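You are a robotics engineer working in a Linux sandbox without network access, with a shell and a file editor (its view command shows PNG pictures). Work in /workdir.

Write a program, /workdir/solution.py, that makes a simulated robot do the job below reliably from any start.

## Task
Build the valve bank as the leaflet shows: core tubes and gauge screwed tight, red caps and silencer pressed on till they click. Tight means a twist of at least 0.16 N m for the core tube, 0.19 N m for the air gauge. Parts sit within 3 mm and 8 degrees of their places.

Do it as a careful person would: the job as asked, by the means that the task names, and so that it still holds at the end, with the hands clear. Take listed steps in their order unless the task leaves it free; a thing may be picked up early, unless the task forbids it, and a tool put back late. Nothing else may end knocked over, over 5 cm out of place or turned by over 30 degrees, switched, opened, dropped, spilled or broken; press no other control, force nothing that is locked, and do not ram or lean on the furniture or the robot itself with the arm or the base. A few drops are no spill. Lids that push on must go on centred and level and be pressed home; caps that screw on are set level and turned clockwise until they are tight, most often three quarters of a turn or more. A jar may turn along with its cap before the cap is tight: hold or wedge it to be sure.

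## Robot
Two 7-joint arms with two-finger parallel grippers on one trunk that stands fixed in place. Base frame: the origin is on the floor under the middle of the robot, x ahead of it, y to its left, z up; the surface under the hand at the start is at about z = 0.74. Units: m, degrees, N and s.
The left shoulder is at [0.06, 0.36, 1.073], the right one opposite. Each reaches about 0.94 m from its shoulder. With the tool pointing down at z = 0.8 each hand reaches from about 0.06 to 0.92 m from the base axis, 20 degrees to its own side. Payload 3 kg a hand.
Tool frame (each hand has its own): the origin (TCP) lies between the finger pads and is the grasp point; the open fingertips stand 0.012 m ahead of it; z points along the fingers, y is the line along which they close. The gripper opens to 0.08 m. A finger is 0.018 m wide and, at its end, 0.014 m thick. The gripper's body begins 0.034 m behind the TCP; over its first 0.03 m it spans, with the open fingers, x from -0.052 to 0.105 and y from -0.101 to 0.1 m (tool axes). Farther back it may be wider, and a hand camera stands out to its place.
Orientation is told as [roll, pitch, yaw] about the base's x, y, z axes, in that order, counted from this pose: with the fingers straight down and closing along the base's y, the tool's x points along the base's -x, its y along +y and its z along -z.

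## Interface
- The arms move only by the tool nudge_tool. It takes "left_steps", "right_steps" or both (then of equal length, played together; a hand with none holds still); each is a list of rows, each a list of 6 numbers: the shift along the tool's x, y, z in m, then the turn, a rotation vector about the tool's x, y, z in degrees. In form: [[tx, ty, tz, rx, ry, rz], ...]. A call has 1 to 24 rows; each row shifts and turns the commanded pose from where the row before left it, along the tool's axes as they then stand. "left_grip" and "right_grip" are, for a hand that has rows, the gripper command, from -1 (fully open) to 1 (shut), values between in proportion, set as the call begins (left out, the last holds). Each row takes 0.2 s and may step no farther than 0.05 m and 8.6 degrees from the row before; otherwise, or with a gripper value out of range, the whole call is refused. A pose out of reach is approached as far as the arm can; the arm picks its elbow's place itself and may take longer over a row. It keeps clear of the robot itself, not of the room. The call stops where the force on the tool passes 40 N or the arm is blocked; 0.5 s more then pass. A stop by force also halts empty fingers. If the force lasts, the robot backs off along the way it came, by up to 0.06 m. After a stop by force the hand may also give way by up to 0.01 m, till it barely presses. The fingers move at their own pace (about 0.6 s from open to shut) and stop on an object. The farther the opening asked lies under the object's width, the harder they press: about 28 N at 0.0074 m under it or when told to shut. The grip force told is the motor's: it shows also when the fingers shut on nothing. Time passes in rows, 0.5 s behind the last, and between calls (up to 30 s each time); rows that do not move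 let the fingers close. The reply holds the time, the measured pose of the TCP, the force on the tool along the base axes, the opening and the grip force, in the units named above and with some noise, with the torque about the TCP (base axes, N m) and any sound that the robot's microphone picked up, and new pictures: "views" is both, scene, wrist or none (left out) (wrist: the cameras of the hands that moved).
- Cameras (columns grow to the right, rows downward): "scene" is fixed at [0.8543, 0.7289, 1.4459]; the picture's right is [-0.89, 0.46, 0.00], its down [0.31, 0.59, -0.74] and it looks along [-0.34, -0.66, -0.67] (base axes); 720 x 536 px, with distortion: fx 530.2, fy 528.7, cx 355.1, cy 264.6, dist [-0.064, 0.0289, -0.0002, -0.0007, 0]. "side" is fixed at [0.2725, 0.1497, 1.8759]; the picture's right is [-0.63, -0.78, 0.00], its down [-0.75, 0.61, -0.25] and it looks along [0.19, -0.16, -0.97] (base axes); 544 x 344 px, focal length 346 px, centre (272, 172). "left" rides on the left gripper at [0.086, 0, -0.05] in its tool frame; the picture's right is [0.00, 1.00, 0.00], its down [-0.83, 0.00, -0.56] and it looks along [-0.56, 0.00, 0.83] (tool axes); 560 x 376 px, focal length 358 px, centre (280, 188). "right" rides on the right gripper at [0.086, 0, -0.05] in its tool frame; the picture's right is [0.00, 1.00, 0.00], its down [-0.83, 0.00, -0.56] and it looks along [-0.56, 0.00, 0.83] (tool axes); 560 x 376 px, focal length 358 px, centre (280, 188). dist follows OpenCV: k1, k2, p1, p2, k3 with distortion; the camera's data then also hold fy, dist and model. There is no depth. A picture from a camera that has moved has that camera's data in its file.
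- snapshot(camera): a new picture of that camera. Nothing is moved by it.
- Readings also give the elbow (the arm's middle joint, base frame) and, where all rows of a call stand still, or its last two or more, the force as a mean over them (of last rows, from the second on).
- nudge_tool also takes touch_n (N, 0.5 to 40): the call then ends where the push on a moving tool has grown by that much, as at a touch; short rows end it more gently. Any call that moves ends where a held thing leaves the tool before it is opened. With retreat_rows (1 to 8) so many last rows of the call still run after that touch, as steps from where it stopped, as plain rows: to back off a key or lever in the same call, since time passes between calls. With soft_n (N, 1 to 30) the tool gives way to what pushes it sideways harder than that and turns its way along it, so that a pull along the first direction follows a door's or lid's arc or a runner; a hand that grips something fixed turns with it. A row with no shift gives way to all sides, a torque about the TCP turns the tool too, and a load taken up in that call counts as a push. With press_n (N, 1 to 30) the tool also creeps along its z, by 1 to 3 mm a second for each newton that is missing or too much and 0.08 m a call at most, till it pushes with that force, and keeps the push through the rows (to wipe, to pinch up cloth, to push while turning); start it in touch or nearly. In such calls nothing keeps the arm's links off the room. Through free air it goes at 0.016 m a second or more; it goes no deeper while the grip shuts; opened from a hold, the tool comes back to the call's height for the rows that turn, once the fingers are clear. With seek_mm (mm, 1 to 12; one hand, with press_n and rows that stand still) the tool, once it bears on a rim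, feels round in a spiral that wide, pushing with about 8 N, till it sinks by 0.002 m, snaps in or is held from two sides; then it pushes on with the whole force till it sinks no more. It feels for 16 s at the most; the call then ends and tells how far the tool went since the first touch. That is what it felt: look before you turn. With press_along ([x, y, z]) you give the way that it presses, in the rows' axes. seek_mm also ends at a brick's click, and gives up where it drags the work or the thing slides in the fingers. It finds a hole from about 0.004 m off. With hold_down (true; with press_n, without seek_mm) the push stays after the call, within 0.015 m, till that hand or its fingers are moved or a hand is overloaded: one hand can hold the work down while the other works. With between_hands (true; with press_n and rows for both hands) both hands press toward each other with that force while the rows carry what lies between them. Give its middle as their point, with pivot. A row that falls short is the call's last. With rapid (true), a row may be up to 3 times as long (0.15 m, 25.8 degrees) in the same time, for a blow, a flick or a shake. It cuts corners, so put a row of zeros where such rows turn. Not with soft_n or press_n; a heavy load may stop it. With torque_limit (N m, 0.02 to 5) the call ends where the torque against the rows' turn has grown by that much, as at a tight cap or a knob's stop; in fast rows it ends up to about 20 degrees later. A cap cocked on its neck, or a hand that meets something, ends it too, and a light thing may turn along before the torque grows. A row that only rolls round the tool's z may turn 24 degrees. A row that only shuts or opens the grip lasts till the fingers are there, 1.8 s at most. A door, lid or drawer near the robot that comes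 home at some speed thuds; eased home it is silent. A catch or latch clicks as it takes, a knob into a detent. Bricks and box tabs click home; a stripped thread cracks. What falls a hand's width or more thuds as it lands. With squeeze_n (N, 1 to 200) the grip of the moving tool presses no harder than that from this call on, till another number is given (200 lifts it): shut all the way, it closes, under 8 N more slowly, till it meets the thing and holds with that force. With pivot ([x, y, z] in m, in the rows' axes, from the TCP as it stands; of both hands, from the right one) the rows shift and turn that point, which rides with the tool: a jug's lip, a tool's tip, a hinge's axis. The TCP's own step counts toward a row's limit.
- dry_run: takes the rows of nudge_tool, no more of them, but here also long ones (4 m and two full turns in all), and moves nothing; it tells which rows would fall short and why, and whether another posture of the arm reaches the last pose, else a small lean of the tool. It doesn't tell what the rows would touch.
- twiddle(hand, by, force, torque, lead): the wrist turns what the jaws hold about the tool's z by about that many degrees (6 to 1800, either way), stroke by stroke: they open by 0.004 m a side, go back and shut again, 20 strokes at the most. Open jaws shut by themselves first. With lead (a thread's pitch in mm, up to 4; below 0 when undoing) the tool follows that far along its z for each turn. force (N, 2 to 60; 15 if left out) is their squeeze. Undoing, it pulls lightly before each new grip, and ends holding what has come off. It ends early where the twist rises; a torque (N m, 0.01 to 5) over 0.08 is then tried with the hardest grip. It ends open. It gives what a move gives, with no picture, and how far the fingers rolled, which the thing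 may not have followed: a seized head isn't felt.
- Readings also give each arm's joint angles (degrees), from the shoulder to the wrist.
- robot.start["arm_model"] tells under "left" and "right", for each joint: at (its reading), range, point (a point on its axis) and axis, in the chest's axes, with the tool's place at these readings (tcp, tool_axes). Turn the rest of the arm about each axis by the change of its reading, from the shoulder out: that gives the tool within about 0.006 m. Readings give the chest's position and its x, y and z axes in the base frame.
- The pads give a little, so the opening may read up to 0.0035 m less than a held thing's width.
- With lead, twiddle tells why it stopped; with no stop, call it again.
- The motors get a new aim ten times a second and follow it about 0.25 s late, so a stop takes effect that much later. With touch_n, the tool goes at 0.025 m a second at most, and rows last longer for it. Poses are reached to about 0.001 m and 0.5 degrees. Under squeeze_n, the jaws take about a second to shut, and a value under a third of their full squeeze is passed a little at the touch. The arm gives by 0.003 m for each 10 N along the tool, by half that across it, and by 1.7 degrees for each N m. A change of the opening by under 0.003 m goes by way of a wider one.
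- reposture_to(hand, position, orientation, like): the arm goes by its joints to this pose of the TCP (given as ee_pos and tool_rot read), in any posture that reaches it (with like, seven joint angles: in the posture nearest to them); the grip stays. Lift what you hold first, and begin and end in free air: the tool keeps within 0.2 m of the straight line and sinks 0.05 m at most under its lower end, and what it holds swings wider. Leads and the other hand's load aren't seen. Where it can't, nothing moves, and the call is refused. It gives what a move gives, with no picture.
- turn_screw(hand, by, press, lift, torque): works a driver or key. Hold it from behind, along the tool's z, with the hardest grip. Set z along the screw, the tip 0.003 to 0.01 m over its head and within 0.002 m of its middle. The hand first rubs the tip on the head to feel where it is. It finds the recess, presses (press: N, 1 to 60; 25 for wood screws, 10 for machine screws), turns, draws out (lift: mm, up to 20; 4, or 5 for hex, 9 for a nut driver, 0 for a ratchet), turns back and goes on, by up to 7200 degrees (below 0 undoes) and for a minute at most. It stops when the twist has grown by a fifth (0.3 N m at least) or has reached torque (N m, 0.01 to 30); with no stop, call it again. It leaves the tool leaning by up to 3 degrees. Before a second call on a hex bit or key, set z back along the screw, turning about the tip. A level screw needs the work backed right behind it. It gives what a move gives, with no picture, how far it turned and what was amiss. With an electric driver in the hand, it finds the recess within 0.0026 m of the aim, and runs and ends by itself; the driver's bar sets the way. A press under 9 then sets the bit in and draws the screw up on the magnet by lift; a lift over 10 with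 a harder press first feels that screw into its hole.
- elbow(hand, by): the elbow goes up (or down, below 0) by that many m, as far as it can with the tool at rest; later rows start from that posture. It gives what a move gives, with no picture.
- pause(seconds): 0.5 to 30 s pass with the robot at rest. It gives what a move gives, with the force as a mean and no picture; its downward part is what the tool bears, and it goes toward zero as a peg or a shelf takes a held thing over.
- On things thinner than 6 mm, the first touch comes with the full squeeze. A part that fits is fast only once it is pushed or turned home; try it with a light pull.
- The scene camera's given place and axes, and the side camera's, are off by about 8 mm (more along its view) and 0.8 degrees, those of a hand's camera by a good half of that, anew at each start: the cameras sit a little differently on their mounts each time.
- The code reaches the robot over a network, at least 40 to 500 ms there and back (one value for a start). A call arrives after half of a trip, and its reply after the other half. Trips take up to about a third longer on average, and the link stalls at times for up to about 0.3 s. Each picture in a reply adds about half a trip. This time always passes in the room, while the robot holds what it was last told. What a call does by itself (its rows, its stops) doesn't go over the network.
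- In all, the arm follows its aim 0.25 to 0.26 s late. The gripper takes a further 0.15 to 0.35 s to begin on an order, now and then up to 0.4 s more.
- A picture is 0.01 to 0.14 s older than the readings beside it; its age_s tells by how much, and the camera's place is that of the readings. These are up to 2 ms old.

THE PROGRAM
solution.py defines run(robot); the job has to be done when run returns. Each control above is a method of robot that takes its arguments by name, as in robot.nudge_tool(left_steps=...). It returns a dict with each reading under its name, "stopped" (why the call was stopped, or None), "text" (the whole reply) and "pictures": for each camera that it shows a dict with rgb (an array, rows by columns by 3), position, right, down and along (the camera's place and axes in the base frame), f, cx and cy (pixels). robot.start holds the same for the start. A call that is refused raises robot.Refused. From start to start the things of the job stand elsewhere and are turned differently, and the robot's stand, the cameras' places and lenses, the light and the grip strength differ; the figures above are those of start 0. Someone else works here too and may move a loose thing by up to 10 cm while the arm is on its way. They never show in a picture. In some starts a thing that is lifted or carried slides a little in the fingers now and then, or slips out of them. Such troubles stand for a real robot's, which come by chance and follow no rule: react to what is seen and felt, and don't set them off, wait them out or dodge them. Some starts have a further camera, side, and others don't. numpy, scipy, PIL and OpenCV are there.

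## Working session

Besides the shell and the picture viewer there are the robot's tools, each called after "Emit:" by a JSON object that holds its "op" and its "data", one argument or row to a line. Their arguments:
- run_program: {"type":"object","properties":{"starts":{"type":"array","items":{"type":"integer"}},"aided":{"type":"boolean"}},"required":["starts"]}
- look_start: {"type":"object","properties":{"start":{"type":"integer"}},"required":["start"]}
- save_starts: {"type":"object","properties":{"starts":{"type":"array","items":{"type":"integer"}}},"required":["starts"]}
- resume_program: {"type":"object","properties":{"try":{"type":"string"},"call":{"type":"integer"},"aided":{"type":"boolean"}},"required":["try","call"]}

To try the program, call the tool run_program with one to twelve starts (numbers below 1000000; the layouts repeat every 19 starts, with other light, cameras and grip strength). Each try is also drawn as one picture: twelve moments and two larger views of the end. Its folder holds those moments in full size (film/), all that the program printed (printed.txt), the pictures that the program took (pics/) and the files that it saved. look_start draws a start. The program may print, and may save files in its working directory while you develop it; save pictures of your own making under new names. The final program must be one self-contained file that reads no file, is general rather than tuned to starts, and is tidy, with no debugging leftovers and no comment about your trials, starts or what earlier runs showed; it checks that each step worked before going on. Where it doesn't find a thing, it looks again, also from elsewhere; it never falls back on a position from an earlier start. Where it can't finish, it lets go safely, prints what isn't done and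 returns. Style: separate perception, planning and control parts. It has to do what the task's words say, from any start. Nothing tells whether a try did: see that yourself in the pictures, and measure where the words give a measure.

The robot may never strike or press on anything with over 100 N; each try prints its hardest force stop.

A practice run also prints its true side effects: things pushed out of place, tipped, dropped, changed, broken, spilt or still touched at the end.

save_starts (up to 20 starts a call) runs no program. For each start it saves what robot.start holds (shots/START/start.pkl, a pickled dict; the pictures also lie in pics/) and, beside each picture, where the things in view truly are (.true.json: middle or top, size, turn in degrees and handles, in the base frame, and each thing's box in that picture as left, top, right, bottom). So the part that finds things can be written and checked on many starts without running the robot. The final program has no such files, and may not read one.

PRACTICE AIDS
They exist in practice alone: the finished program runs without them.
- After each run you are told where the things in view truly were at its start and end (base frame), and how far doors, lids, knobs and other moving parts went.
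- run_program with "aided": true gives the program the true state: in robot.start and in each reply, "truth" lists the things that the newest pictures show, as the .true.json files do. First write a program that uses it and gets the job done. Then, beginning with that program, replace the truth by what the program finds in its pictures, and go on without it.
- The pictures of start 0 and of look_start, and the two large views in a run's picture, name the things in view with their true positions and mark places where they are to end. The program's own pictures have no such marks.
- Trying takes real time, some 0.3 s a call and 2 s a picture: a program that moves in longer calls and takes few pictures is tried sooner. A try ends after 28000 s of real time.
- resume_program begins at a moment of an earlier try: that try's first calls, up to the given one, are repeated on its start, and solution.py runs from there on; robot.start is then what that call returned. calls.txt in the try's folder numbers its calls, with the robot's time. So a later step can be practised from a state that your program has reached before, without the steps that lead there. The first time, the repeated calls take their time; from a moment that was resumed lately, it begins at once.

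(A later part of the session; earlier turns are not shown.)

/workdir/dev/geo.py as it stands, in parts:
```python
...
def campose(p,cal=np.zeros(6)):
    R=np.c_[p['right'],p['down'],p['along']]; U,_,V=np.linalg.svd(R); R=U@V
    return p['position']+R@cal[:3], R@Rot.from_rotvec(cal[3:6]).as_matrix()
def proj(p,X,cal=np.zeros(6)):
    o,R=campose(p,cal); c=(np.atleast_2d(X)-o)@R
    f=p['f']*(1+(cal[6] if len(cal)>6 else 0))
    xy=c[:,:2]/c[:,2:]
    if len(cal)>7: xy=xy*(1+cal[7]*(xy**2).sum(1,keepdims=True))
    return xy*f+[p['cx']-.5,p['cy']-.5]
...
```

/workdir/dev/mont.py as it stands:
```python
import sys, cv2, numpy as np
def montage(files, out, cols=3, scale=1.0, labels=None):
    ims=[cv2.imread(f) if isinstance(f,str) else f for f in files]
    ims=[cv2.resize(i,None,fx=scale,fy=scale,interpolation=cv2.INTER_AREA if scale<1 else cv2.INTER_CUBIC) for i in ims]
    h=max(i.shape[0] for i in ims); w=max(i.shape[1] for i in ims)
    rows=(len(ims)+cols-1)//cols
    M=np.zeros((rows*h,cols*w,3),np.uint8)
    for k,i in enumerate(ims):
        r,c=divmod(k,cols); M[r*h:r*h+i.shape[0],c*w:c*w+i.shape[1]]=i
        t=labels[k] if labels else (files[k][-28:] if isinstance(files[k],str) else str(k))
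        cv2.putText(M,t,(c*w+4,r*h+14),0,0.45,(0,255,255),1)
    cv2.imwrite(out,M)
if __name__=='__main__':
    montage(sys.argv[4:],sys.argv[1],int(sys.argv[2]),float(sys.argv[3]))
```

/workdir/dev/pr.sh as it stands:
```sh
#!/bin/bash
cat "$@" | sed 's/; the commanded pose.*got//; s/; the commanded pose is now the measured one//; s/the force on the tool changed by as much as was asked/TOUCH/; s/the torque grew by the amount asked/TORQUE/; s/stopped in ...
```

Emit:
{"op": "run_program", "data": {
  "starts": [0,13,17],
  "aided": true
}}

```text
start 0: the program ran to its end; ended at 175 s after 110 calls; force stops 0; side effects: none; picture: runs/008_start0/film.png
truly, at the start (base frame, m): valve plunger middle [0.451, 0.153, 0.759], turned -157.0 degrees; valve coil middle [0.439, 0.07, 0.757], turned -146.0 degrees; valve plunger middle [0.545, 0.445, 0.759], turned 30.0 degrees; valve coil middle [0.672, 0.038, 0.757], turned 108.0 degrees; valve plunger middle [0.477, -0.382, 0.759], turned -116.0 degrees; valve coil middle [0.676, -0.043, 0.757], turned 34.0 degrees; valve plunger middle [0.457, -0.181, 0.759], turned -121.0 degrees; valve coil middle [0.442, -0.061, 0.757], turned -77.0 degrees; core tube middle [0.403, 0.15, 0.767], turned -141.0 degrees; coil cap middle [0.697, 0.133, 0.747], turned -126.0 degrees; core tube middle [0.672, 0.436, 0.767], turned -53.0 degrees; coil cap middle [0.634, 0.385, 0.747], turned 8.0 degrees; core tube middle [0.711, -0.169, 0.767], turned 17.0 degrees; coil cap middle [0.387, -0.351, 0.747], turned 133.0 degrees; core tube middle [0.801, -0.415, 0.767], turned -140.0 degrees; coil cap middle [0.577, -0.496, 0.747], turned 113.0 degrees
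truly, at the end (base frame, m): valve plunger middle [0.451, 0.153, 0.759], turned -157.0 degrees; valve coil middle [0.59, 0.07, 0.805], turned -90.0 degrees; valve plunger middle [0.545, 0.445, 0.759], turned 30.0 degrees; valve coil middle [0.672, 0.038, 0.757], turned 108.0 degrees; valve plunger middle [0.477, -0.382, 0.759], turned -116.0 degrees; valve coil middle [0.676, -0.043, 0.757], turned 34.0 degrees; valve plunger middle [0.457, -0.181, 0.759], turned -121.0 degrees; valve coil middle [0.442, -0.061, 0.757], turned -77.0 degrees; core tube middle [0.403, 0.15, 0.767], turned -141.0 degrees; coil cap middle [0.697, 0.133, 0.747], turned -126.0 degrees; core tube middle [0.568, 0.07, 0.803], turned 17.0 degrees; coil cap middle [0.568, 0.07, 0.83], turned 9.0 degrees; core tube middle [0.711, -0.169, 0.767], turned 17.0 degrees; coil cap middle [0.387, -0.351, 0.747], turned 133.0 degrees; core tube middle [0.801, -0.415, 0.767], turned -140.0 degrees; coil cap middle [0.577, -0.496, 0.747], turned 113.0 degrees
manded pose is now the measured one
  at core tube [0.568, 0.07, 0.803] 17.0 0 [0.776, 0.831]
  at valve coil [0.439, 0.07, 0.757] -146.0 0 [0.74, 0.774]
57 aligned0 t=127 p=[0.4263 0.0896 0.764] r=[0.0 -0.1 -56.1] F=[-0.2 -0.1 0.2] T=[-0.02 0.05 -0.02] gap=0.0497 gf=0.0
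58 grip t=129 p=[0.4263 0.0895 0.7639] r=[0.0 -0.1 -56.1] F=[-0.4 0.4 -1.0] T=[-0.04 0.01 -0.01] gap=0.0298 gf=28.0
  at valve coil [0.439, 0.07, 0.757] -147.0 0 [0.74, 0.774]
59 up t=131 p=[0.4274 0.0896 0.8794] r=[0.0 0.0 -56.1] F=[-0.3 0.3 0.0] T=[-0.01 -0.01 0.01] gap=0.0298 gf=27.4
  at valve coil [0.44, 0.07, 0.872] -146.0 0 [0.855, 0.889]
65 aligned2 t=138 p=[0.5681 0.0704 0.8624] r=[-0.1 -0.1 -0.1] F=[-0.2 0.1 -0.4] T=[0.03 0.04 0.04] gap=0.0298 gf=27.8
66 ins t=140 p=[0.5681 0.0702 0.8453] r=[-0.1 0.0 -0.1] F=[-1.0 0.1 -0.3] T=[-0.01 -0.01 -0.02] gap=0.0298 gf=28.4 stopped in row 8 (left hand): the force on the tool changed by as much as was asked; the commanded pose now lies on the row's line, as far along as the tool got
67 seek t=146 p=[0.5669 0.0704 0.8122] r=[0.1 0.0 0.0] F=[0.1 0.5 -0.1] T=[0.01 -0.01 0.02] gap=0.0298 gf=27.9 the left tool went since the first touch: [-0.001, 0.0002, -0.0329] stopped in row 4 (left hand): it sank and bears again, or is held from two sides; the commanded pose is now the measured one
  at valve coil [0.59, 0.07, 0.805] -90.0 0 [0.788, 0.822]
  at valve coil [0.59, 0.07, 0.805] -90.0 0 [0.788, 0.822]
  at coil cap [0.634, 0.385, 0.747] 8.0 0 [0.74, 0.754]
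74 aligned0 t=156 p=[0.6338 0.3843 0.753] r=[0.1 0.0 0.0] F=[1.2 -0.7 0.3] T=[0.01 0.03 0.01] gap=0.0498 gf=0.1
75 grip t=158 p=[0.6341 0.3844 0.7541] r=[0.1 0.0 0.0] F=[0.2 0.3 0.4] T=[0.0 0.02 -0.01] gap=0.0232 gf=28.0
  at coil cap [0.634, 0.384, 0.747] 8.0 0 [0.74, 0.754]
76 up t=160 p=[0.634 0.3848 0.8796] r=[0.1 0.0 0.0] F=[0.3 -0.4 0.5] T=[0.01 0.0 -0.01] gap=0.0232 gf=28.0
  at coil cap [0.634, 0.385, 0.873] 8.0 0 [0.866, 0.88]
82 aligned2 t=167 p=[0.5676 0.0707 0.8469] r=[0.1 0.0 0.0] F=[-0.8 -0.1 -0.3] T=[-0.03 -0.02 0.0] gap=0.0232 gf=27.6
83 ins t=170 p=[0.5684 0.0705 0.8375] r=[0.1 0.0 0.0] F=[0.5 0.0 0.9] T=[0.02 -0.01 0.04] gap=0.0232 gf=28.2 stopped in row 5 (left hand): the force on the tool changed by as much as was asked; the commanded pose now lies on the row's line, as far along as the tool got
84 press t=172 p=[0.5682 0.0702 0.8363] r=[0.1 -0.1 -0.1] F=[-5.9 0.8 13.3] T=[0.0 0.11 -0.03] gap=0.0232 gf=27.6 heard: snap
  at coil cap [0.568, 0.07, 0.83] 9.0 0 [0.823, 0.837]

start 13: the program ran to its end; ended at 17 s after 17 calls; force stops 0; side effects: bank plunger1 is still touched; picture: runs/008_start13/film.png
truly, at the start (base frame, m): valve plunger middle [0.525, 0.498, 0.759], turned 67.0 degrees; valve coil middle [0.593, 0.593, 0.757], turned 45.0 degrees; valve plunger middle [0.718, 0.403, 0.746], turned -177.0 degrees; valve coil middle [0.676, 0.347, 0.757], turned 46.0 degrees; valve plunger middle [0.764, 0.041, 0.759], turned -115.0 degrees; valve coil middle [0.683, -0.139, 0.757], turned -35.0 degrees; valve plunger middle [0.665, -0.274, 0.759], turned 28.0 degrees; valve coil middle [0.658, -0.352, 0.757], turned 179.0 degrees; core tube middle [0.786, 0.187, 0.767], turned -123.0 degrees; coil cap middle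 [0.718, 0.453, 0.747], turned -76.0 degrees; core tube middle [0.745, 0.601, 0.767], turned 73.0 degrees; coil cap middle [0.78, 0.516, 0.747], turned -16.0 degrees; core tube middle [0.401, -0.304, 0.767], turned 132.0 degrees; coil cap middle [0.831, -0.346, 0.747], turned -8.0 degrees; core tube middle [0.711, -0.265, 0.767], turned 55.0 degrees; coil cap middle [0.494, -0.154, 0.747], turned -168.0 degrees
truly, at the end (base frame, m): valve plunger middle [0.525, 0.498, 0.759], turned 67.0 degrees; valve coil middle [0.593, 0.593, 0.757], turned 45.0 degrees; valve plunger middle [0.589, 0.3, 0.887], turned 166.0 degrees; valve coil middle [0.676, 0.347, 0.757], turned 46.0 degrees; valve plunger middle [0.764, 0.041, 0.759], turned -115.0 degrees; valve coil middle [0.683, -0.139, 0.757], turned -35.0 degrees; valve plunger middle [0.665, -0.274, 0.759], turned 28.0 degrees; valve coil middle [0.658, -0.352, 0.757], turned 179.0 degrees; core tube middle [0.786, 0.187, 0.767], turned -123.0 degrees; coil cap middle [0.718, 0.453, 0.747], turned -76.0 degrees; core tube middle [0.745, 0.601, 0.767], turned 73.0 degrees; coil cap middle [0.78, 0.516, 0.747], turned -16.0 degrees; core tube middle [0.401, -0.304, 0.767], turned 132.0 degrees; coil cap middle [0.831, -0.346, 0.747], turned -8.0 degrees; core tube middle [0.711, -0.265, 0.767], turned 55.0 degrees; coil cap middle [0.494, -0.154, 0.747], turned -168.0 degrees
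  at valve plunger [0.718, 0.403, 0.746] -177.0 90 [0.739, 0.753]
4 aligned0 t=7 p=[0.718 0.3906 0.757] r=[0.0 -35.0 90.0] F=[-0.4 -0.6 0.0] T=[0.01 -0.02 0.02] gap=0.0285 gf=0.1
5 grip t=8 p=[0.718 0.3904 0.7571] r=[0.0 -35.0 90.0] F=[0.8 -0.5 0.0] T=[0.0 -0.04 0.0] gap=0.0106 gf=39.2
  at valve plunger [0.718, 0.403, 0.746] -179.0 90 [0.739, 0.753]
6 up t=10 p=[0.7187 0.3908 0.8789] r=[0.0 -35.0 90.0] F=[0.1 0.3 -0.4] T=[-0.01 0.0 -0.02] gap=0.0106 gf=39.4
  at valve plunger [0.719, 0.404, 0.868] -179.0 90 [0.861, 0.875]
  at valve plunger [0.6, 0.304, 0.935] -112.0 55 [0.918, 0.951]
9 tilt t=17 p=[0.6 0.2995 0.9] r=[-0.5 54.8 -0.6] F=[0.1 -0.7 0.0] T=[0.01 -0.02 -0.01] gap=0.0106 gf=39.0
  at valve plunger [0.589, 0.3, 0.887] 166.0 0 [0.868, 0.906]

start 17: the program ran to its end; ended at 34 s after 35 calls; force stops 0; side effects: bank tube0 is still touched; picture: runs/008_start17/film.png
truly, at the start (base frame, m): valve plunger middle [0.834, 0.36, 0.759], turned 93.0 degrees; valve coil middle [0.777, 0.223, 0.757], turned 74.0 degrees; valve plunger middle [0.814, 0.403, 0.759], turned -133.0 degrees; valve coil middle [0.79, -0.03, 0.757], turned 98.0 degrees; valve plunger middle [0.566, -0.286, 0.759], turned -144.0 degrees; valve coil middle [0.547, -0.42, 0.757], turned 71.0 degrees; valve plunger middle [0.599, -0.027, 0.759], turned -13.0 degrees; valve coil middle [0.762, -0.305, 0.757], turned -143.0 degrees; core tube middle [0.894, 0.398, 0.767], turned 61.0 degrees; coil cap middle [0.496, 0.067, 0.747], turned -42.0 degrees; core tube middle [0.697, 0.456, 0.767], turned 180.0 degrees; coil cap middle [0.694, 0.339, 0.747], turned 49.0 degrees; core tube middle [0.894, -0.343, 0.767], turned 32.0 degrees; coil cap middle [0.703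, -0.566, 0.747], turned 157.0 degrees; core tube middle [0.705, -0.493, 0.767], turned 1.0 degrees; coil cap middle [0.845, -0.151, 0.747], turned 172.0 degrees
truly, at the end (base frame, m): valve coil middle [0.777, 0.223, 0.757], turned 74.0 degrees; valve plunger middle [0.755, 0.492, 0.746], turned -141.0 degrees; valve coil middle [0.79, -0.03, 0.757], turned 98.0 degrees; valve plunger middle [0.566, -0.286, 0.759], turned -144.0 degrees; valve coil middle [0.547, -0.42, 0.757], turned 71.0 degrees; valve plunger middle [0.599, -0.027, 0.759], turned -13.0 degrees; valve coil middle [0.762, -0.305, 0.757], turned -143.0 degrees; core tube middle [0.895, 0.396, 0.869], turned 61.0 degrees; coil cap middle [0.496, 0.067, 0.747], turned -42.0 degrees; core tube middle [0.697, 0.456, 0.767], turned 180.0 degrees; coil cap middle [0.694, 0.339, 0.747], turned 49.0 degrees; core tube middle [0.844, -0.389, 0.767], turned 34.0 degrees; coil cap middle [0.703, -0.566, 0.747], turned 157.0 degrees; core tube middle [0.705, -0.493, 0.767], turned 1.0 degrees; coil cap middle [0.845, -0.151, 0.747], turned 172.0 degrees; air gauge middle [0.664, -0.227, 0.759], turned -104.0 degrees
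-10 every row is in reach
-15 every row is in reach
-20 every row is in reach
-25 every row is in reach
-30 every row is in reach
  at core tube [0.894, -0.343, 0.767] 32.0 0 [0.74, 0.794]
4 aligned0 t=7 p=[0.8938 -0.3431 0.7783] r=[0.0 -20.0 0.0] F=[-0.9 0.1 0.6] T=[-0.01 0.03 -0.01] gap=0.0499 gf=0.0
5 grip t=9 p=[0.8938 -0.3432 0.7782] r=[0.0 -20.0 0.0] F=[-0.6 -0.7 -0.4] T=[0.02 -0.02 0.02] gap=0.0 gf=17.0
  at core tube [0.844, -0.389, 0.767] 34.0 0 [0.74, 0.794]
6 up t=10 p=[0.8935 -0.3432 0.8792] r=[0.0 -20.0 0.0] F=[0.2 -0.3 0.3] T=[0.0 0.04 -0.01] gap=0.0 gf=17.3
  at core tube [0.844, -0.389, 0.767] 34.0 0 [0.74, 0.794]
  at valve plunger [0.814, 0.403, 0.759] -133.0 0 [0.74, 0.778]
11 aligned0 t=17 p=[0.8134 0.4035 0.7718] r=[-0.1 -15.1 -0.1] F=[0.4 0.6 0.3] T=[0.02 0.02 -0.02] gap=0.0303 gf=0.0
12 grip t=18 p=[0.8134 0.4036 0.7719] r=[-0.1 -15.1 -0.1] F=[0.9 -0.2 0.6] T=[0.0 0.01 0.02] gap=0.0112 gf=21.7
  at valve plunger [0.814, 0.403, 0.759] -133.0 1 [0.74, 0.778]
13 up t=20 p=[0.8133 0.4014 0.8799] r=[-0.1 -15.1 -0.1] F=[0.0 0.5 0.3] T=[0.02 0.01 0.03] gap=0.0112 gf=21.7
  at valve plunger [0.814, 0.401, 0.867] -133.0 1 [0.848, 0.886]
  at core tube [0.894, 0.398, 0.767] 61.0 0 [0.74, 0.794]
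19 aligned0 t=29 p=[0.8935 0.3979 0.7772] r=[0.0 -30.1 0.1] F=[0.0 -0.1 0.0] T=[-0.01 -0.04 -0.02] gap=0.0499 gf=0.1
20 grip t=32 p=[0.8936 0.3979 0.7772] r=[0.0 -30.1 0.1] F=[-0.5 -0.7 -0.3] T=[-0.02 0.0 -0.01] gap=0.0169 gf=6.7
  at core tube [0.894, 0.398, 0.767] 61.0 0 [0.74, 0.794]
21 up t=34 p=[0.8955 0.3963 0.8798] r=[0.0 -30.1 0.1] F=[0.2 0.4 -0.3] T=[0.01 0.01 0.01] gap=0.0169 gf=6.4
  at core tube [0.895, 0.396, 0.869] 61.0 0 [0.842, 0.897]
```

```bash
cd /workdir; for d in runs/00[89]* runs/01*; do echo $d; stat -c '%y %n' $d/solution.py $d/printed.txt; done; dev/pr.sh runs/*8_start0/printed.txt | head -30
```

```text
runs/008_start0
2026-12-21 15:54:39.100322184 +0000 runs/008_start0/solution.py
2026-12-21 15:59:10.063982908 +0000 runs/008_start0/printed.txt
runs/008_start13
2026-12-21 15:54:36.991810900 +0000 runs/008_start13/solution.py
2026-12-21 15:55:07.747973120 +0000 runs/008_start13/printed.txt
runs/008_start17
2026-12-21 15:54:36.669383291 +0000 runs/008_start17/solution.py
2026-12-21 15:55:26.587973881 +0000 runs/008_start17/printed.txt
runs/01*
  at core tube [0.672, 0.436, 0.767] -53.0 0 [0.74, 0.794]
6 aligned0 t=8 p=[0.6714 0.4361 0.7743] r=[0.0 0.0 0.0] F=[0.0 0.1 1.1] T=[0.02 0.01 0.02] gap=0.05 gf=0.1
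7 grip t=10 p=[0.6714 0.4361 0.7742] r=[0.0 0.0 0.0] F=[0.4 0.5 0.2] T=[0.02 0.01 0.06] gap=0.0169 gf=28.2
  at core tube [0.672, 0.436, 0.767] -53.0 0 [0.74, 0.795]
8 up t=12 p=[0.6705 0.4371 0.8791] r=[0.0 0.0 0.0] F=[0.3 0.6 -0.7] T=[0.0 0.01 0.03] gap=0.0169 gf=28.2
  at core tube [0.671, 0.437, 0.872] -53.0 0 [0.845, 0.9]
13 aligned2 t=19 p=[0.5683 0.0712 0.8456] r=[0.2 0.0 70.1] F=[-0.6 -0.3 -0.4] T=[-0.02 0.0 -0.03] gap=0.0169 gf=28.0
14 ins t=22 p=[0.57 0.0718 0.8162] r=[0.1 0.0 70.1] F=[0.1 0.6 -0.2] T=[0.02 0.01 -0.01] gap=0.0169 gf=28.4 row 13: TOUCH
15 seek t=30 p=[0.568 0.07 0.8136] r=[0.0 -0.4 69.8] F=[-0.3 0.1 1.2] T=[0.0 -0.04 0.0] gap=0.0169 gf=28.0 the left tool went since the first touch: [-0.0016, -0.002, -0.0027] row 4: it sank and bears again, or is held from two sides
16 turn t=33 p=[0.568 0.0703 0.8129] r=[-0.2 -0.1 129.6] F=[-0.8 -0.1 2.5] T=[-0.01 0.06 -0.05] gap=0.0169 gf=28.0
20 turn t=43 p=[0.5679 0.0703 0.812] r=[-0.2 0.0 129.8] F=[-0.4 0.7 3.1] T=[-0.01 -0.01 -0.05] gap=0.0169 gf=28.1
24 turn t=53 p=[0.5676 0.0706 0.8099] r=[-0.2 0.1 129.9] F=[0.3 -1.2 1.9] T=[-0.03 0.06 0.0] gap=0.0166 gf=28.5
28 turn t=61 p=[0.5678 0.0705 0.809] r=[0.1 0.3 -100.2] F=[-1.3 -2.2 0.1] T=[-0.09 -0.01 0.14] gap=0.0164 gf=28.2 row 9: TORQUE
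  at core tube [0.568, 0.07, 0.803] 37.0 0 [0.776, 0.831]
32 lim0.12 t=68 p=[0.5677 0.0701 0.8092] r=[0.0 -0.2 68.1] F=[-0.6 0.9 1.0] T=[0.02 0.04 -0.1] gap=0.0162 gf=28.3 row 3: TORQUE
  at core tube [0.568, 0.07, 0.803] 33.0 0 [0.776, 0.831]
35 lim0.16 t=72 p=[0.5677 0.0699 0.8092] r=[0.0 -0.2 66.6] F=[-0.5 -0.5 0.3] T=[0.02 0.01 -0.09] gap=0.0165 gf=28.1 row 3: TORQUE
  at core tube [0.568, 0.07, 0.803] 33.0 0 [0.776, 0.831]
38 lim0.20 t=80 p=[0.5684 0.0706 0.8093] r=[0.0 -0.1 44.7] F=[1.1 0.2 -1.0] T=[0.0 0.04 -0.03] gap=0.0163 gf=28.1 row 12: TORQUE
  at core tube [0.568, 0.07, 0.803] 30.0 0 [0.776, 0.831]
41 lim0.24 t=85 p=[0.5687 0.0708 0.8093] r=[0.0 -0.1 38.1] F=[0.4 0.9 -0.6] T=[-0.01 0.01 -0.06] gap=0.0167 gf=27.9 row 4: TORQUE
  at core tube [0.568, 0.07, 0.803] 27.0 0 [0.776, 0.831]
44 lim0.28 t=92 p=[0.5687 0.0704 0.8093] r=[0.0 -0.1 14.5] F=[-0.5 -0.4 0.5] T=[0.0 0.02 0.07] gap=0.0163 gf=27.9
  at core tube [0.568, 0.07, 0.803] 24.0 0 [0.776, 0.831]
46 twiddle t=106 p=[0.5688 0.0703 0.8093] r=[0.0 -0.1 6.6] F=[-0.1 0.0 -0.3] T=[0.01 -0.03 0.0] gap=0.0273 gf=0.0 fingers rolled: 2.0 strokes: 2 stopped: the twist at the wrist rose to the torque asked for
  at core tube [0.568, 0.07, 0.803] 19.0 0 [0.776, 0.831]
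47 twiddle t=114 p=[0.5688 0.0691 0.8093] r=[0.0 0.0 -53.1] F=[0.4 -0.7 0.2] T=[0.0 -0.01 0.03] gap=0.0265 gf=0.1 fingers rolled: 60.0 strokes: 1
  at core tube [0.568, 0.07, 0.803] 17.0 0 [0.776, 0.831]
49 undo.1 t=116 p=[0.5688 0.0691 0.8093] r=[0.0 0.0 -52.8] F=[0.3 -0.1 0.3] T=[0.0 -0.02 0.11] gap=0.0165 gf=27.7 row 2: TORQUE
  at core tube [0.568, 0.07, 0.803] 17.0 0 [0.776, 0.831]stat: cannot statx 'runs/01*/solution.py': No such file or directory
stat: cannot statx 'runs/01*/printed.txt': No such file or directory
```

```bash
cd /workdir; cat > dev/ba2.py <<'E'
exec(open('dev/ba1.py').read().split('print(len(obs))')[0])
def tcp(p):
    o,R=campose(p); Rc=np.array([[0,1,0],[-0.8267,0,-0.5627],[-0.5627,0,0.8267]]).T
    Rt=R@Rc.T; return o-Rt@[0.086,0,-0.05],Rt
print([tcp(p)[0].round(4) for p in pics[:3]])
for mode in ('plain','tilt','fixed','fixedtilt'):
    def res(v):
        cal=v[:6]; c=v[6:9]; yaw=v[9]; w=np.r_[v[10:12],0]*('tilt' in mode)
        if 'fixed' in mode: c=np.array([0.568,-0.020,v[8]]); yaw=0
        out=[]
        for k,j,uv,_ in obs:
            t=0.09-0.06*j; X=c+t*np.array([-np.sin(yaw),np.cos(yaw),0]); T=tcp(pics[k])[0]
            X=T+Rot.from_rotvec(w).apply(X-T)
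            out.append(proj(pics[k],X,cal)[0]-uv)
        return np.concatenate(out)
    r=least_squares(res,np.r_[np.zeros(6),0.568,-0.02,0.779,0,0,0],loss='soft_l1',f_scale=0.3,x_scale=0.001)
    print(mode,np.round(r.x[:3]*1000,2),np.degrees(r.x[3:6]).round(2),(r.x[6:9]*1000).round(2),np.degrees(r.x[9:]).round(2),'rms',np.sqrt((r.fun**2).mean()).round(3),np.median(abs(r.fun)).round(3))
E
python3 dev/ba2.py; python3 dev/mont.py view/m1.png 3 0.9 $(ls runs/008_start13/pics/*scene.png | tail -3) $(ls runs/008_start13/pics/*left.png | sed -n '2,4p')
```

```text
[array([0.5189, 0.1254, 1.0141]), array([0.5098, 0.0027, 0.9332]), array([ 0.6069, -0.0014,  0.937 ])]
plain [6.74 5.67 3.79] [ 0.07  0.   -0.17] [568.43 -18.92 779.02] [0.04 0.   0.  ] rms 0.282 0.147
tilt [6.49 5.8  3.79] [ 0.1   0.06 -0.14] [568.48 -19.13 779.05] [0.04 0.09 0.03] rms 0.278 0.135
fixed [5.55 5.15 3.24] [-0.04  0.07 -0.16] [568.   -20.   779.13] [0. 0. 0.] rms 1.119 0.467
fixedtilt [5.4  5.47 3.72] [0.03 0.32 0.01] [519.71  61.57 779.08] [ 0.    0.41 -0.14] rms 0.4 0.198
```

View /workdir/view/m1.png

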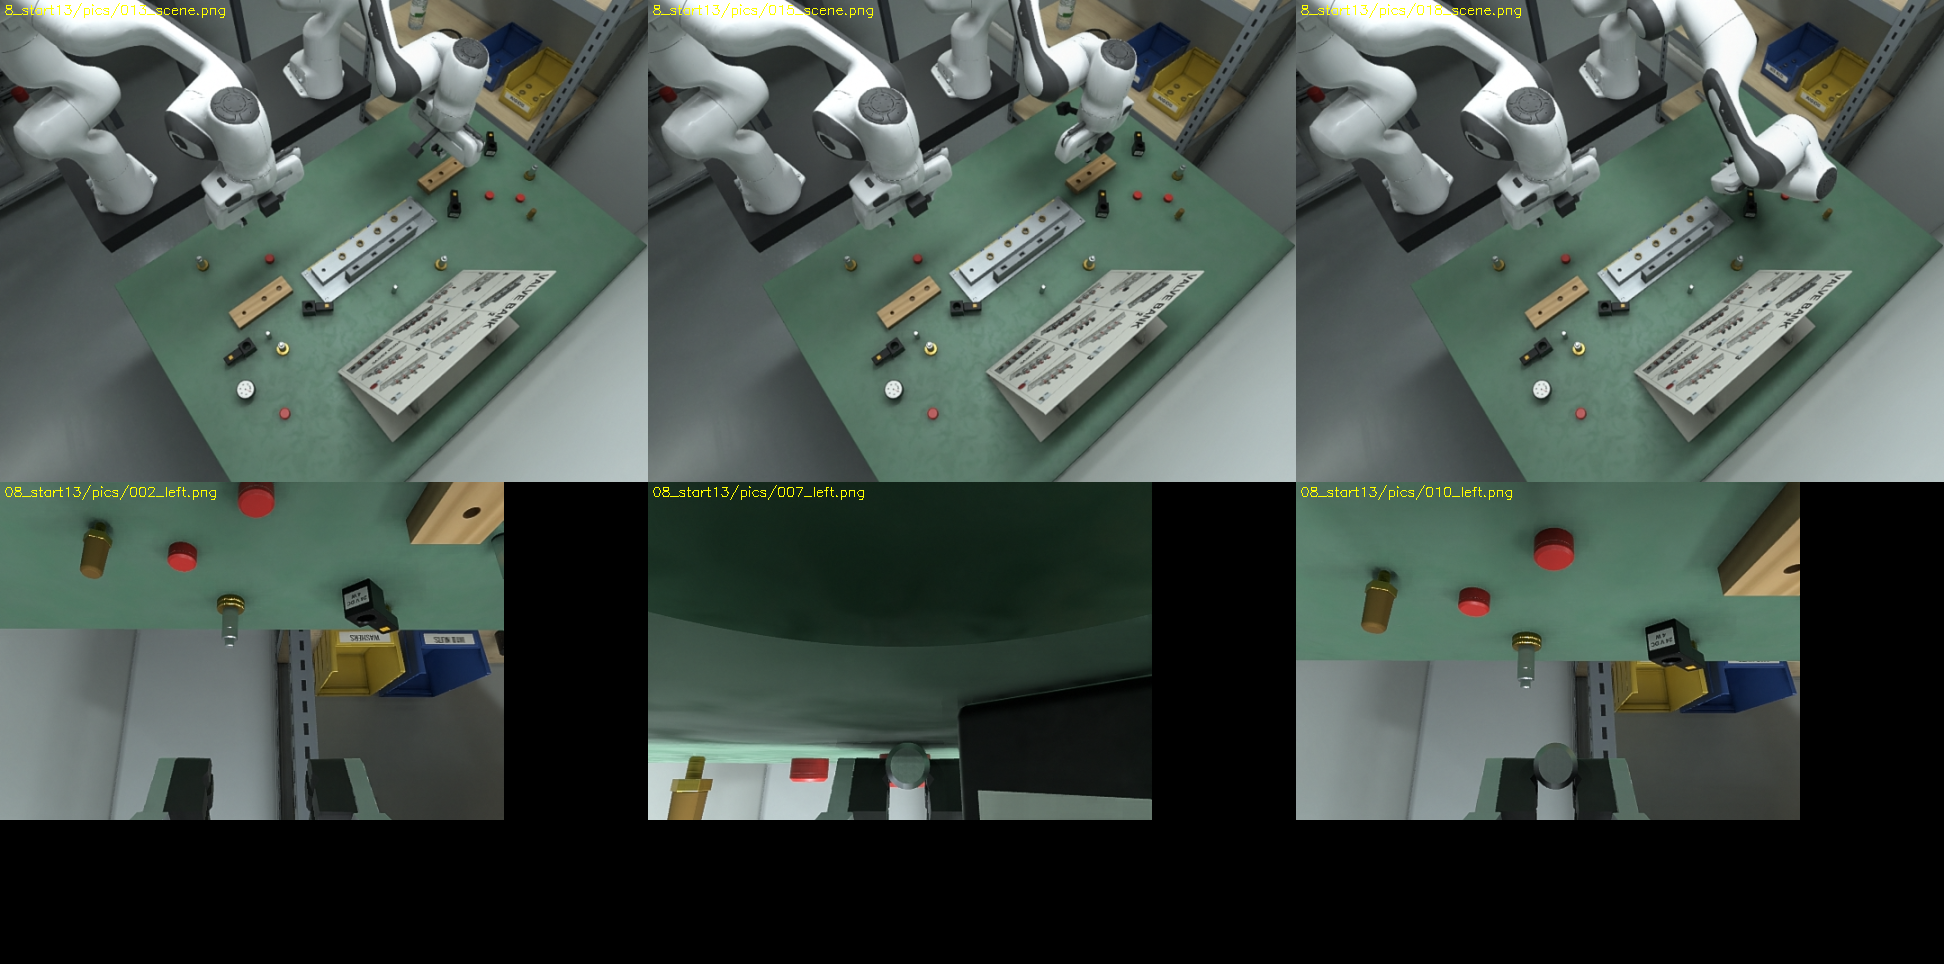

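```bash
cd /workdir; ls; ls dev runs; cat dev/base.py; cat dev/geo.py; cat dev/mont.py; cat dev/pr.sh
```

```text
dev
pics
runs
shots
solution.py
start0
view
dev:
ba1.py
ba2.py
base.py
cal0.npy
e1.py
e2.py
e3.py
e4.py
e5.py
geo.py
mont.py
o1.py
o2.py
pr.sh

runs:
002_start0
003_start0
004_start0
005_start0
006_start0
007_start0
008_start0
008_start13
008_start17
import numpy as np, pickle
from scipy.spatial.transform import Rotation as Rot
R0=np.diag([-1.,1.,-1.])
def rot(yaw=0,pitch=0,roll=0): return Rot.from_euler('xyz',[roll,pitch,yaw],degrees=True).as_matrix()@R0
Z=[[0]*6]
class Rig:
    def __init__(s,robot):
        s.r=robot; s.last=robot.start; s.log=[]; s.cmd={h:s.pose(h) for h in('left','right')}
    def pose(s,h):
        r=s.last[h+'_tool_rot']
        return np.array(s.last[h+'_ee_pos']),rot(r[2],r[1],r[0])
    def sync(s,h): s.cmd[h]=s.pose(h)
    def rows(s,h,p,R,step=0.045,ang=8):
        p0,Ra=s.cmd[h]
        d=np.array(p)-p0; rv=Rot.from_matrix(Ra.T@R).as_rotvec()
        n=int(max(1,np.ceil(np.linalg.norm(d)/step),np.ceil(np.degrees(np.linalg.norm(rv))/ang)))
        out=[];Rc=Ra
        for i in range(n):
            out.append([*map(float,Rc.T@d/n),*map(float,np.degrees(rv)/n)])
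            Rc=Rc@Rot.from_rotvec(rv/n).as_matrix()
        return out
    def call(s,name,**k):
        s.last=getattr(s.r,name)(**k); s.log.append((name,k,{a:b for a,b in s.last.items() if a!='pictures'}))
        return s.last
    def show(s,h,tag=''):
        l=s.last
        extra=[x for x in l['text'].split('\n') if not x.startswith(('left_','right_','chest','time_s')) and 'allow a turn' not in x]
        print(f"{len(s.log)} {tag} t={l['time_s']:.0f} p={l[h+'_ee_pos']} r={l[h+'_tool_rot']} F={l[h+'_ft_force']} T={l[h+'_ft_torque']} gap={l[h+'_finger_gap']} gf={l[h+'_grip_force']}".replace(', ',' '),*extra)
    def move(s,h,p,R=None,grip=None,step=0.045,tag=None,still=0,**k):
        if R is None: R=s.cmd[h][1]
        p=np.array(p,float); p0=s.cmd[h][0]
        rows=s.rows(h,p,R,step)+Z*still
        if grip is not None: k[h+'_grip']=grip
        v=k.pop('views',None)
        for i in range(0,len(rows),24):
            if v and i+24>=len(rows): k['views']=v
            s.call('nudge_tool',**{h+'_steps':rows[i:i+24]},**k)
            if s.last['stopped']: break
        s.cmd[h]=(p,R)
        if s.last['stopped']:
            d=(p-p0)/max(1e-9,np.linalg.norm(p-p0)); s.cmd[h]=(p0+d*(d@(s.pose(h)[0]-p0)),R)
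        if tag or s.last['stopped']: s.show(h,tag)
        return s.last
    def still(s,h,n=1,tag=None,grip=None,**k):
        if grip is not None: k[h+'_grip']=grip
        s.call('nudge_tool',**{h+'_steps':Z*n},**k)
        if tag: s.show(h,tag)
    def truth(s,c,*names):
        r=s.r.snapshot(camera=c); s.log.append(('snapshot',c,r.get('truth')))
        for t in r.get('truth',[]):
            if t['name'] in names: print('   truth',t['name'],t['centre'],t['size'],t['yaw'],t['tilt'],t['foot_top_z'])
    def save(s): pickle.dump(s.log,open('log.pkl','wb'))
def op(w): return 1-2*w/0.08
def roll(deg,per=20,lead=0.0):
    n=int(np.ceil(abs(deg)/per)); return [[0,0,lead*deg/n/360,0,0,deg/n]]*n
def tr(g,c,name,near):
    r=g.r.snapshot(camera=c); g.log.append(('snapshot',c,r.get('truth')))
    for t in r.get('truth',[]):
        if t['name']==name and np.hypot(t['centre'][0]-near[0],t['centre'][1]-near[1])<0.045: print('   truth',t['name'],t['centre'],t['size'],t['yaw'],t['tilt'],t['foot_top_z'])
def align(g,h,p,R=None,n=3,tol=0.0005):
    p=np.array(p,float)
    g.move(h,p,R)
    for i in range(n):
        e=p-g.pose(h)[0]
        if np.hypot(e[0],e[1])<tol and abs(e[2])<0.001: break
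        g.move(h,g.cmd[h][0]+e*0.7)
    g.show(h,'aligned%d'%i)
def pick(g,h,xy,z,yaw,w,sq=200):
    g.move(h,[*g.cmd[h][0][:2],0.90]); g.move(h,[*xy,0.90],rot(yaw),grip=op(w))
    g.move(h,[*xy,z+0.04],still=1,views='wrist')
    g.move(h,[*xy,z+0.003],step=0.015); align(g,h,[*xy,z])
    g.still(h,grip=1,tag='grip',squeeze_n=sq,views='wrist')
    g.move(h,[*xy,0.90],views='wrist',tag='up',still=2)
def insert(g,h,xy,z_over,z_end,yaw=0,f=6):
    g.move(h,[*xy,0.90],rot(yaw)); g.move(h,[*xy,z_over+0.005]); align(g,h,[*xy,z_over]); g.r.snapshot(camera=h)
    c=g.cmd[h][0]
    g.move(h,[c[0],c[1],z_end-0.006],step=0.003,touch_n=f,tag='ins',views='wrist')
    if g.pose(h)[0][2]>z_end+0.002:
        g.call('nudge_tool',**{h+'_steps':Z*4},press_n=8,seek_mm=3); g.show(h,'seek'); g.sync(h)
def screw(g,h,name,S,w,lim,lead=0.001):
    for i in range(7):
        g.call('nudge_tool',**{h+'_steps':roll(260,20,lead)},torque_limit=0.12); g.show(h,'turn')
        stop=g.last['stopped']
        tr(g,h,name,S)
        if stop: break
        g.still(h,grip=op(w))
        g.call('nudge_tool',**{h+'_steps':roll(-260,24)})
        g.still(h,grip=1)
    for L in lim:
        g.still(h,grip=op(w)); g.sync(h); 
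        y=g.last[h+'_tool_rot'][2]; y=y-360 if y>90 else y
        g.call('nudge_tool',**{h+'_steps':roll(y if abs(y)>1 else 1,24)}); g.still(h,grip=1)
        g.call('nudge_tool',**{h+'_steps':roll(48,2)},torque_limit=L); g.show(h,'lim%.2f'%L)
        tr(g,h,name,S)
    g.still(h,grip=op(w)); g.sync(h)
    g.move(h,[*S,0.90]);y=g.last[h+'_tool_rot'][2]; y=y-360 if y>90 else y
    g.call('nudge_tool',**{h+'_steps':roll(y,24)}); g.sync(h); g.move(h,[*S,0.90],rot(0))
import cv2, json, glob, numpy as np
from scipy.spatial.transform import Rotation as Rot
from scipy.optimize import least_squares
def load(f):
    d=json.load(open(f.replace('.png','.json'))); d['rgb']=cv2.imread(f)[...,::-1].copy(); d['file']=f
    for k in('position','right','down','along'): d[k]=np.array(d[k])
    return d
def campose(p,cal=np.zeros(6)):
    R=np.c_[p['right'],p['down'],p['along']]; U,_,V=np.linalg.svd(R); R=U@V
    return p['position']+R@cal[:3], R@Rot.from_rotvec(cal[3:6]).as_matrix()
def proj(p,X,cal=np.zeros(6)):
    o,R=campose(p,cal); c=(np.atleast_2d(X)-o)@R
    f=p['f']*(1+(cal[6] if len(cal)>6 else 0))
    xy=c[:,:2]/c[:,2:]
    if len(cal)>7: xy=xy*(1+cal[7]*(xy**2).sum(1,keepdims=True))
    return xy*f+[p['cx']-.5,p['cy']-.5]
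def back(p,uv,z,cal=np.zeros(6)):
    o,R=campose(p,cal); uv=np.atleast_2d(uv)
    d=np.c_[(uv-[p['cx']-.5,p['cy']-.5])/p['f'],np.ones(len(uv))]@R.T
    return o+d*((z-o[2])/d[:,2])[:,None]
def ortho(p,x0,x1,y0,y1,z,res,cal):
    # up = +x, left = +y
    xs=np.arange(x1,x0,-res); ys=np.arange(y1,y0,-res)
    X,Y=np.meshgrid(xs,ys,indexing='ij')
    uv=proj(p,np.c_[X.ravel(),Y.ravel(),np.full(X.size,z)],cal).astype(np.float32).reshape(*X.shape,2)
    return cv2.remap(p['rgb'],uv[...,0],uv[...,1],cv2.INTER_CUBIC)
def vert(p,c,half,z0,z1,res,cal):
    # view on the vertical plane through c facing the camera
    o,R=campose(p,cal); d=np.array(c[:2])-o[:2]; d/=np.linalg.norm(d); s=np.array([d[1],-d[0]])
    zs=np.arange(z1,z0,-res); ts=np.arange(-half,half,res)
    Zz,T=np.meshgrid(zs,ts,indexing='ij')
    uv=proj(p,np.c_[c[0]+T.ravel()*s[0],c[1]+T.ravel()*s[1],Zz.ravel()],cal).astype(np.float32).reshape(*T.shape,2)
    return cv2.remap(p['rgb'],uv[...,0],uv[...,1],cv2.INTER_CUBIC)
import sys, cv2, numpy as np
def montage(files, out, cols=3, scale=1.0, labels=None):
    ims=[cv2.imread(f) if isinstance(f,str) else f for f in files]
    ims=[cv2.resize(i,None,fx=scale,fy=scale,interpolation=cv2.INTER_AREA if scale<1 else cv2.INTER_CUBIC) for i in ims]
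    h=max(i.shape[0] for i in ims); w=max(i.shape[1] for i in ims)
    rows=(len(ims)+cols-1)//cols
    M=np.zeros((rows*h,cols*w,3),np.uint8)
    for k,i in enumerate(ims):
        r,c=divmod(k,cols); M[r*h:r*h+i.shape[0],c*w:c*w+i.shape[1]]=i
        t=labels[k] if labels else (files[k][-28:] if isinstance(files[k],str) else str(k))
        cv2.putText(M,t,(c*w+4,r*h+14),0,0.45,(0,255,255),1)
    cv2.imwrite(out,M)
if __name__=='__main__':
    montage(sys.argv[4:],sys.argv[1],int(sys.argv[2]),float(sys.argv[3]))
#!/bin/bash
cat "$@" | sed 's/; the commanded pose.*got//; s/; the commanded pose is now the measured one//; s/the force on the tool changed by as much as was asked/TOUCH/; s/the torque grew by the amount asked/TORQUE/; s/stopped in //; s/ (left hand)//; s/ (right hand)//' | cut -c1-330
```

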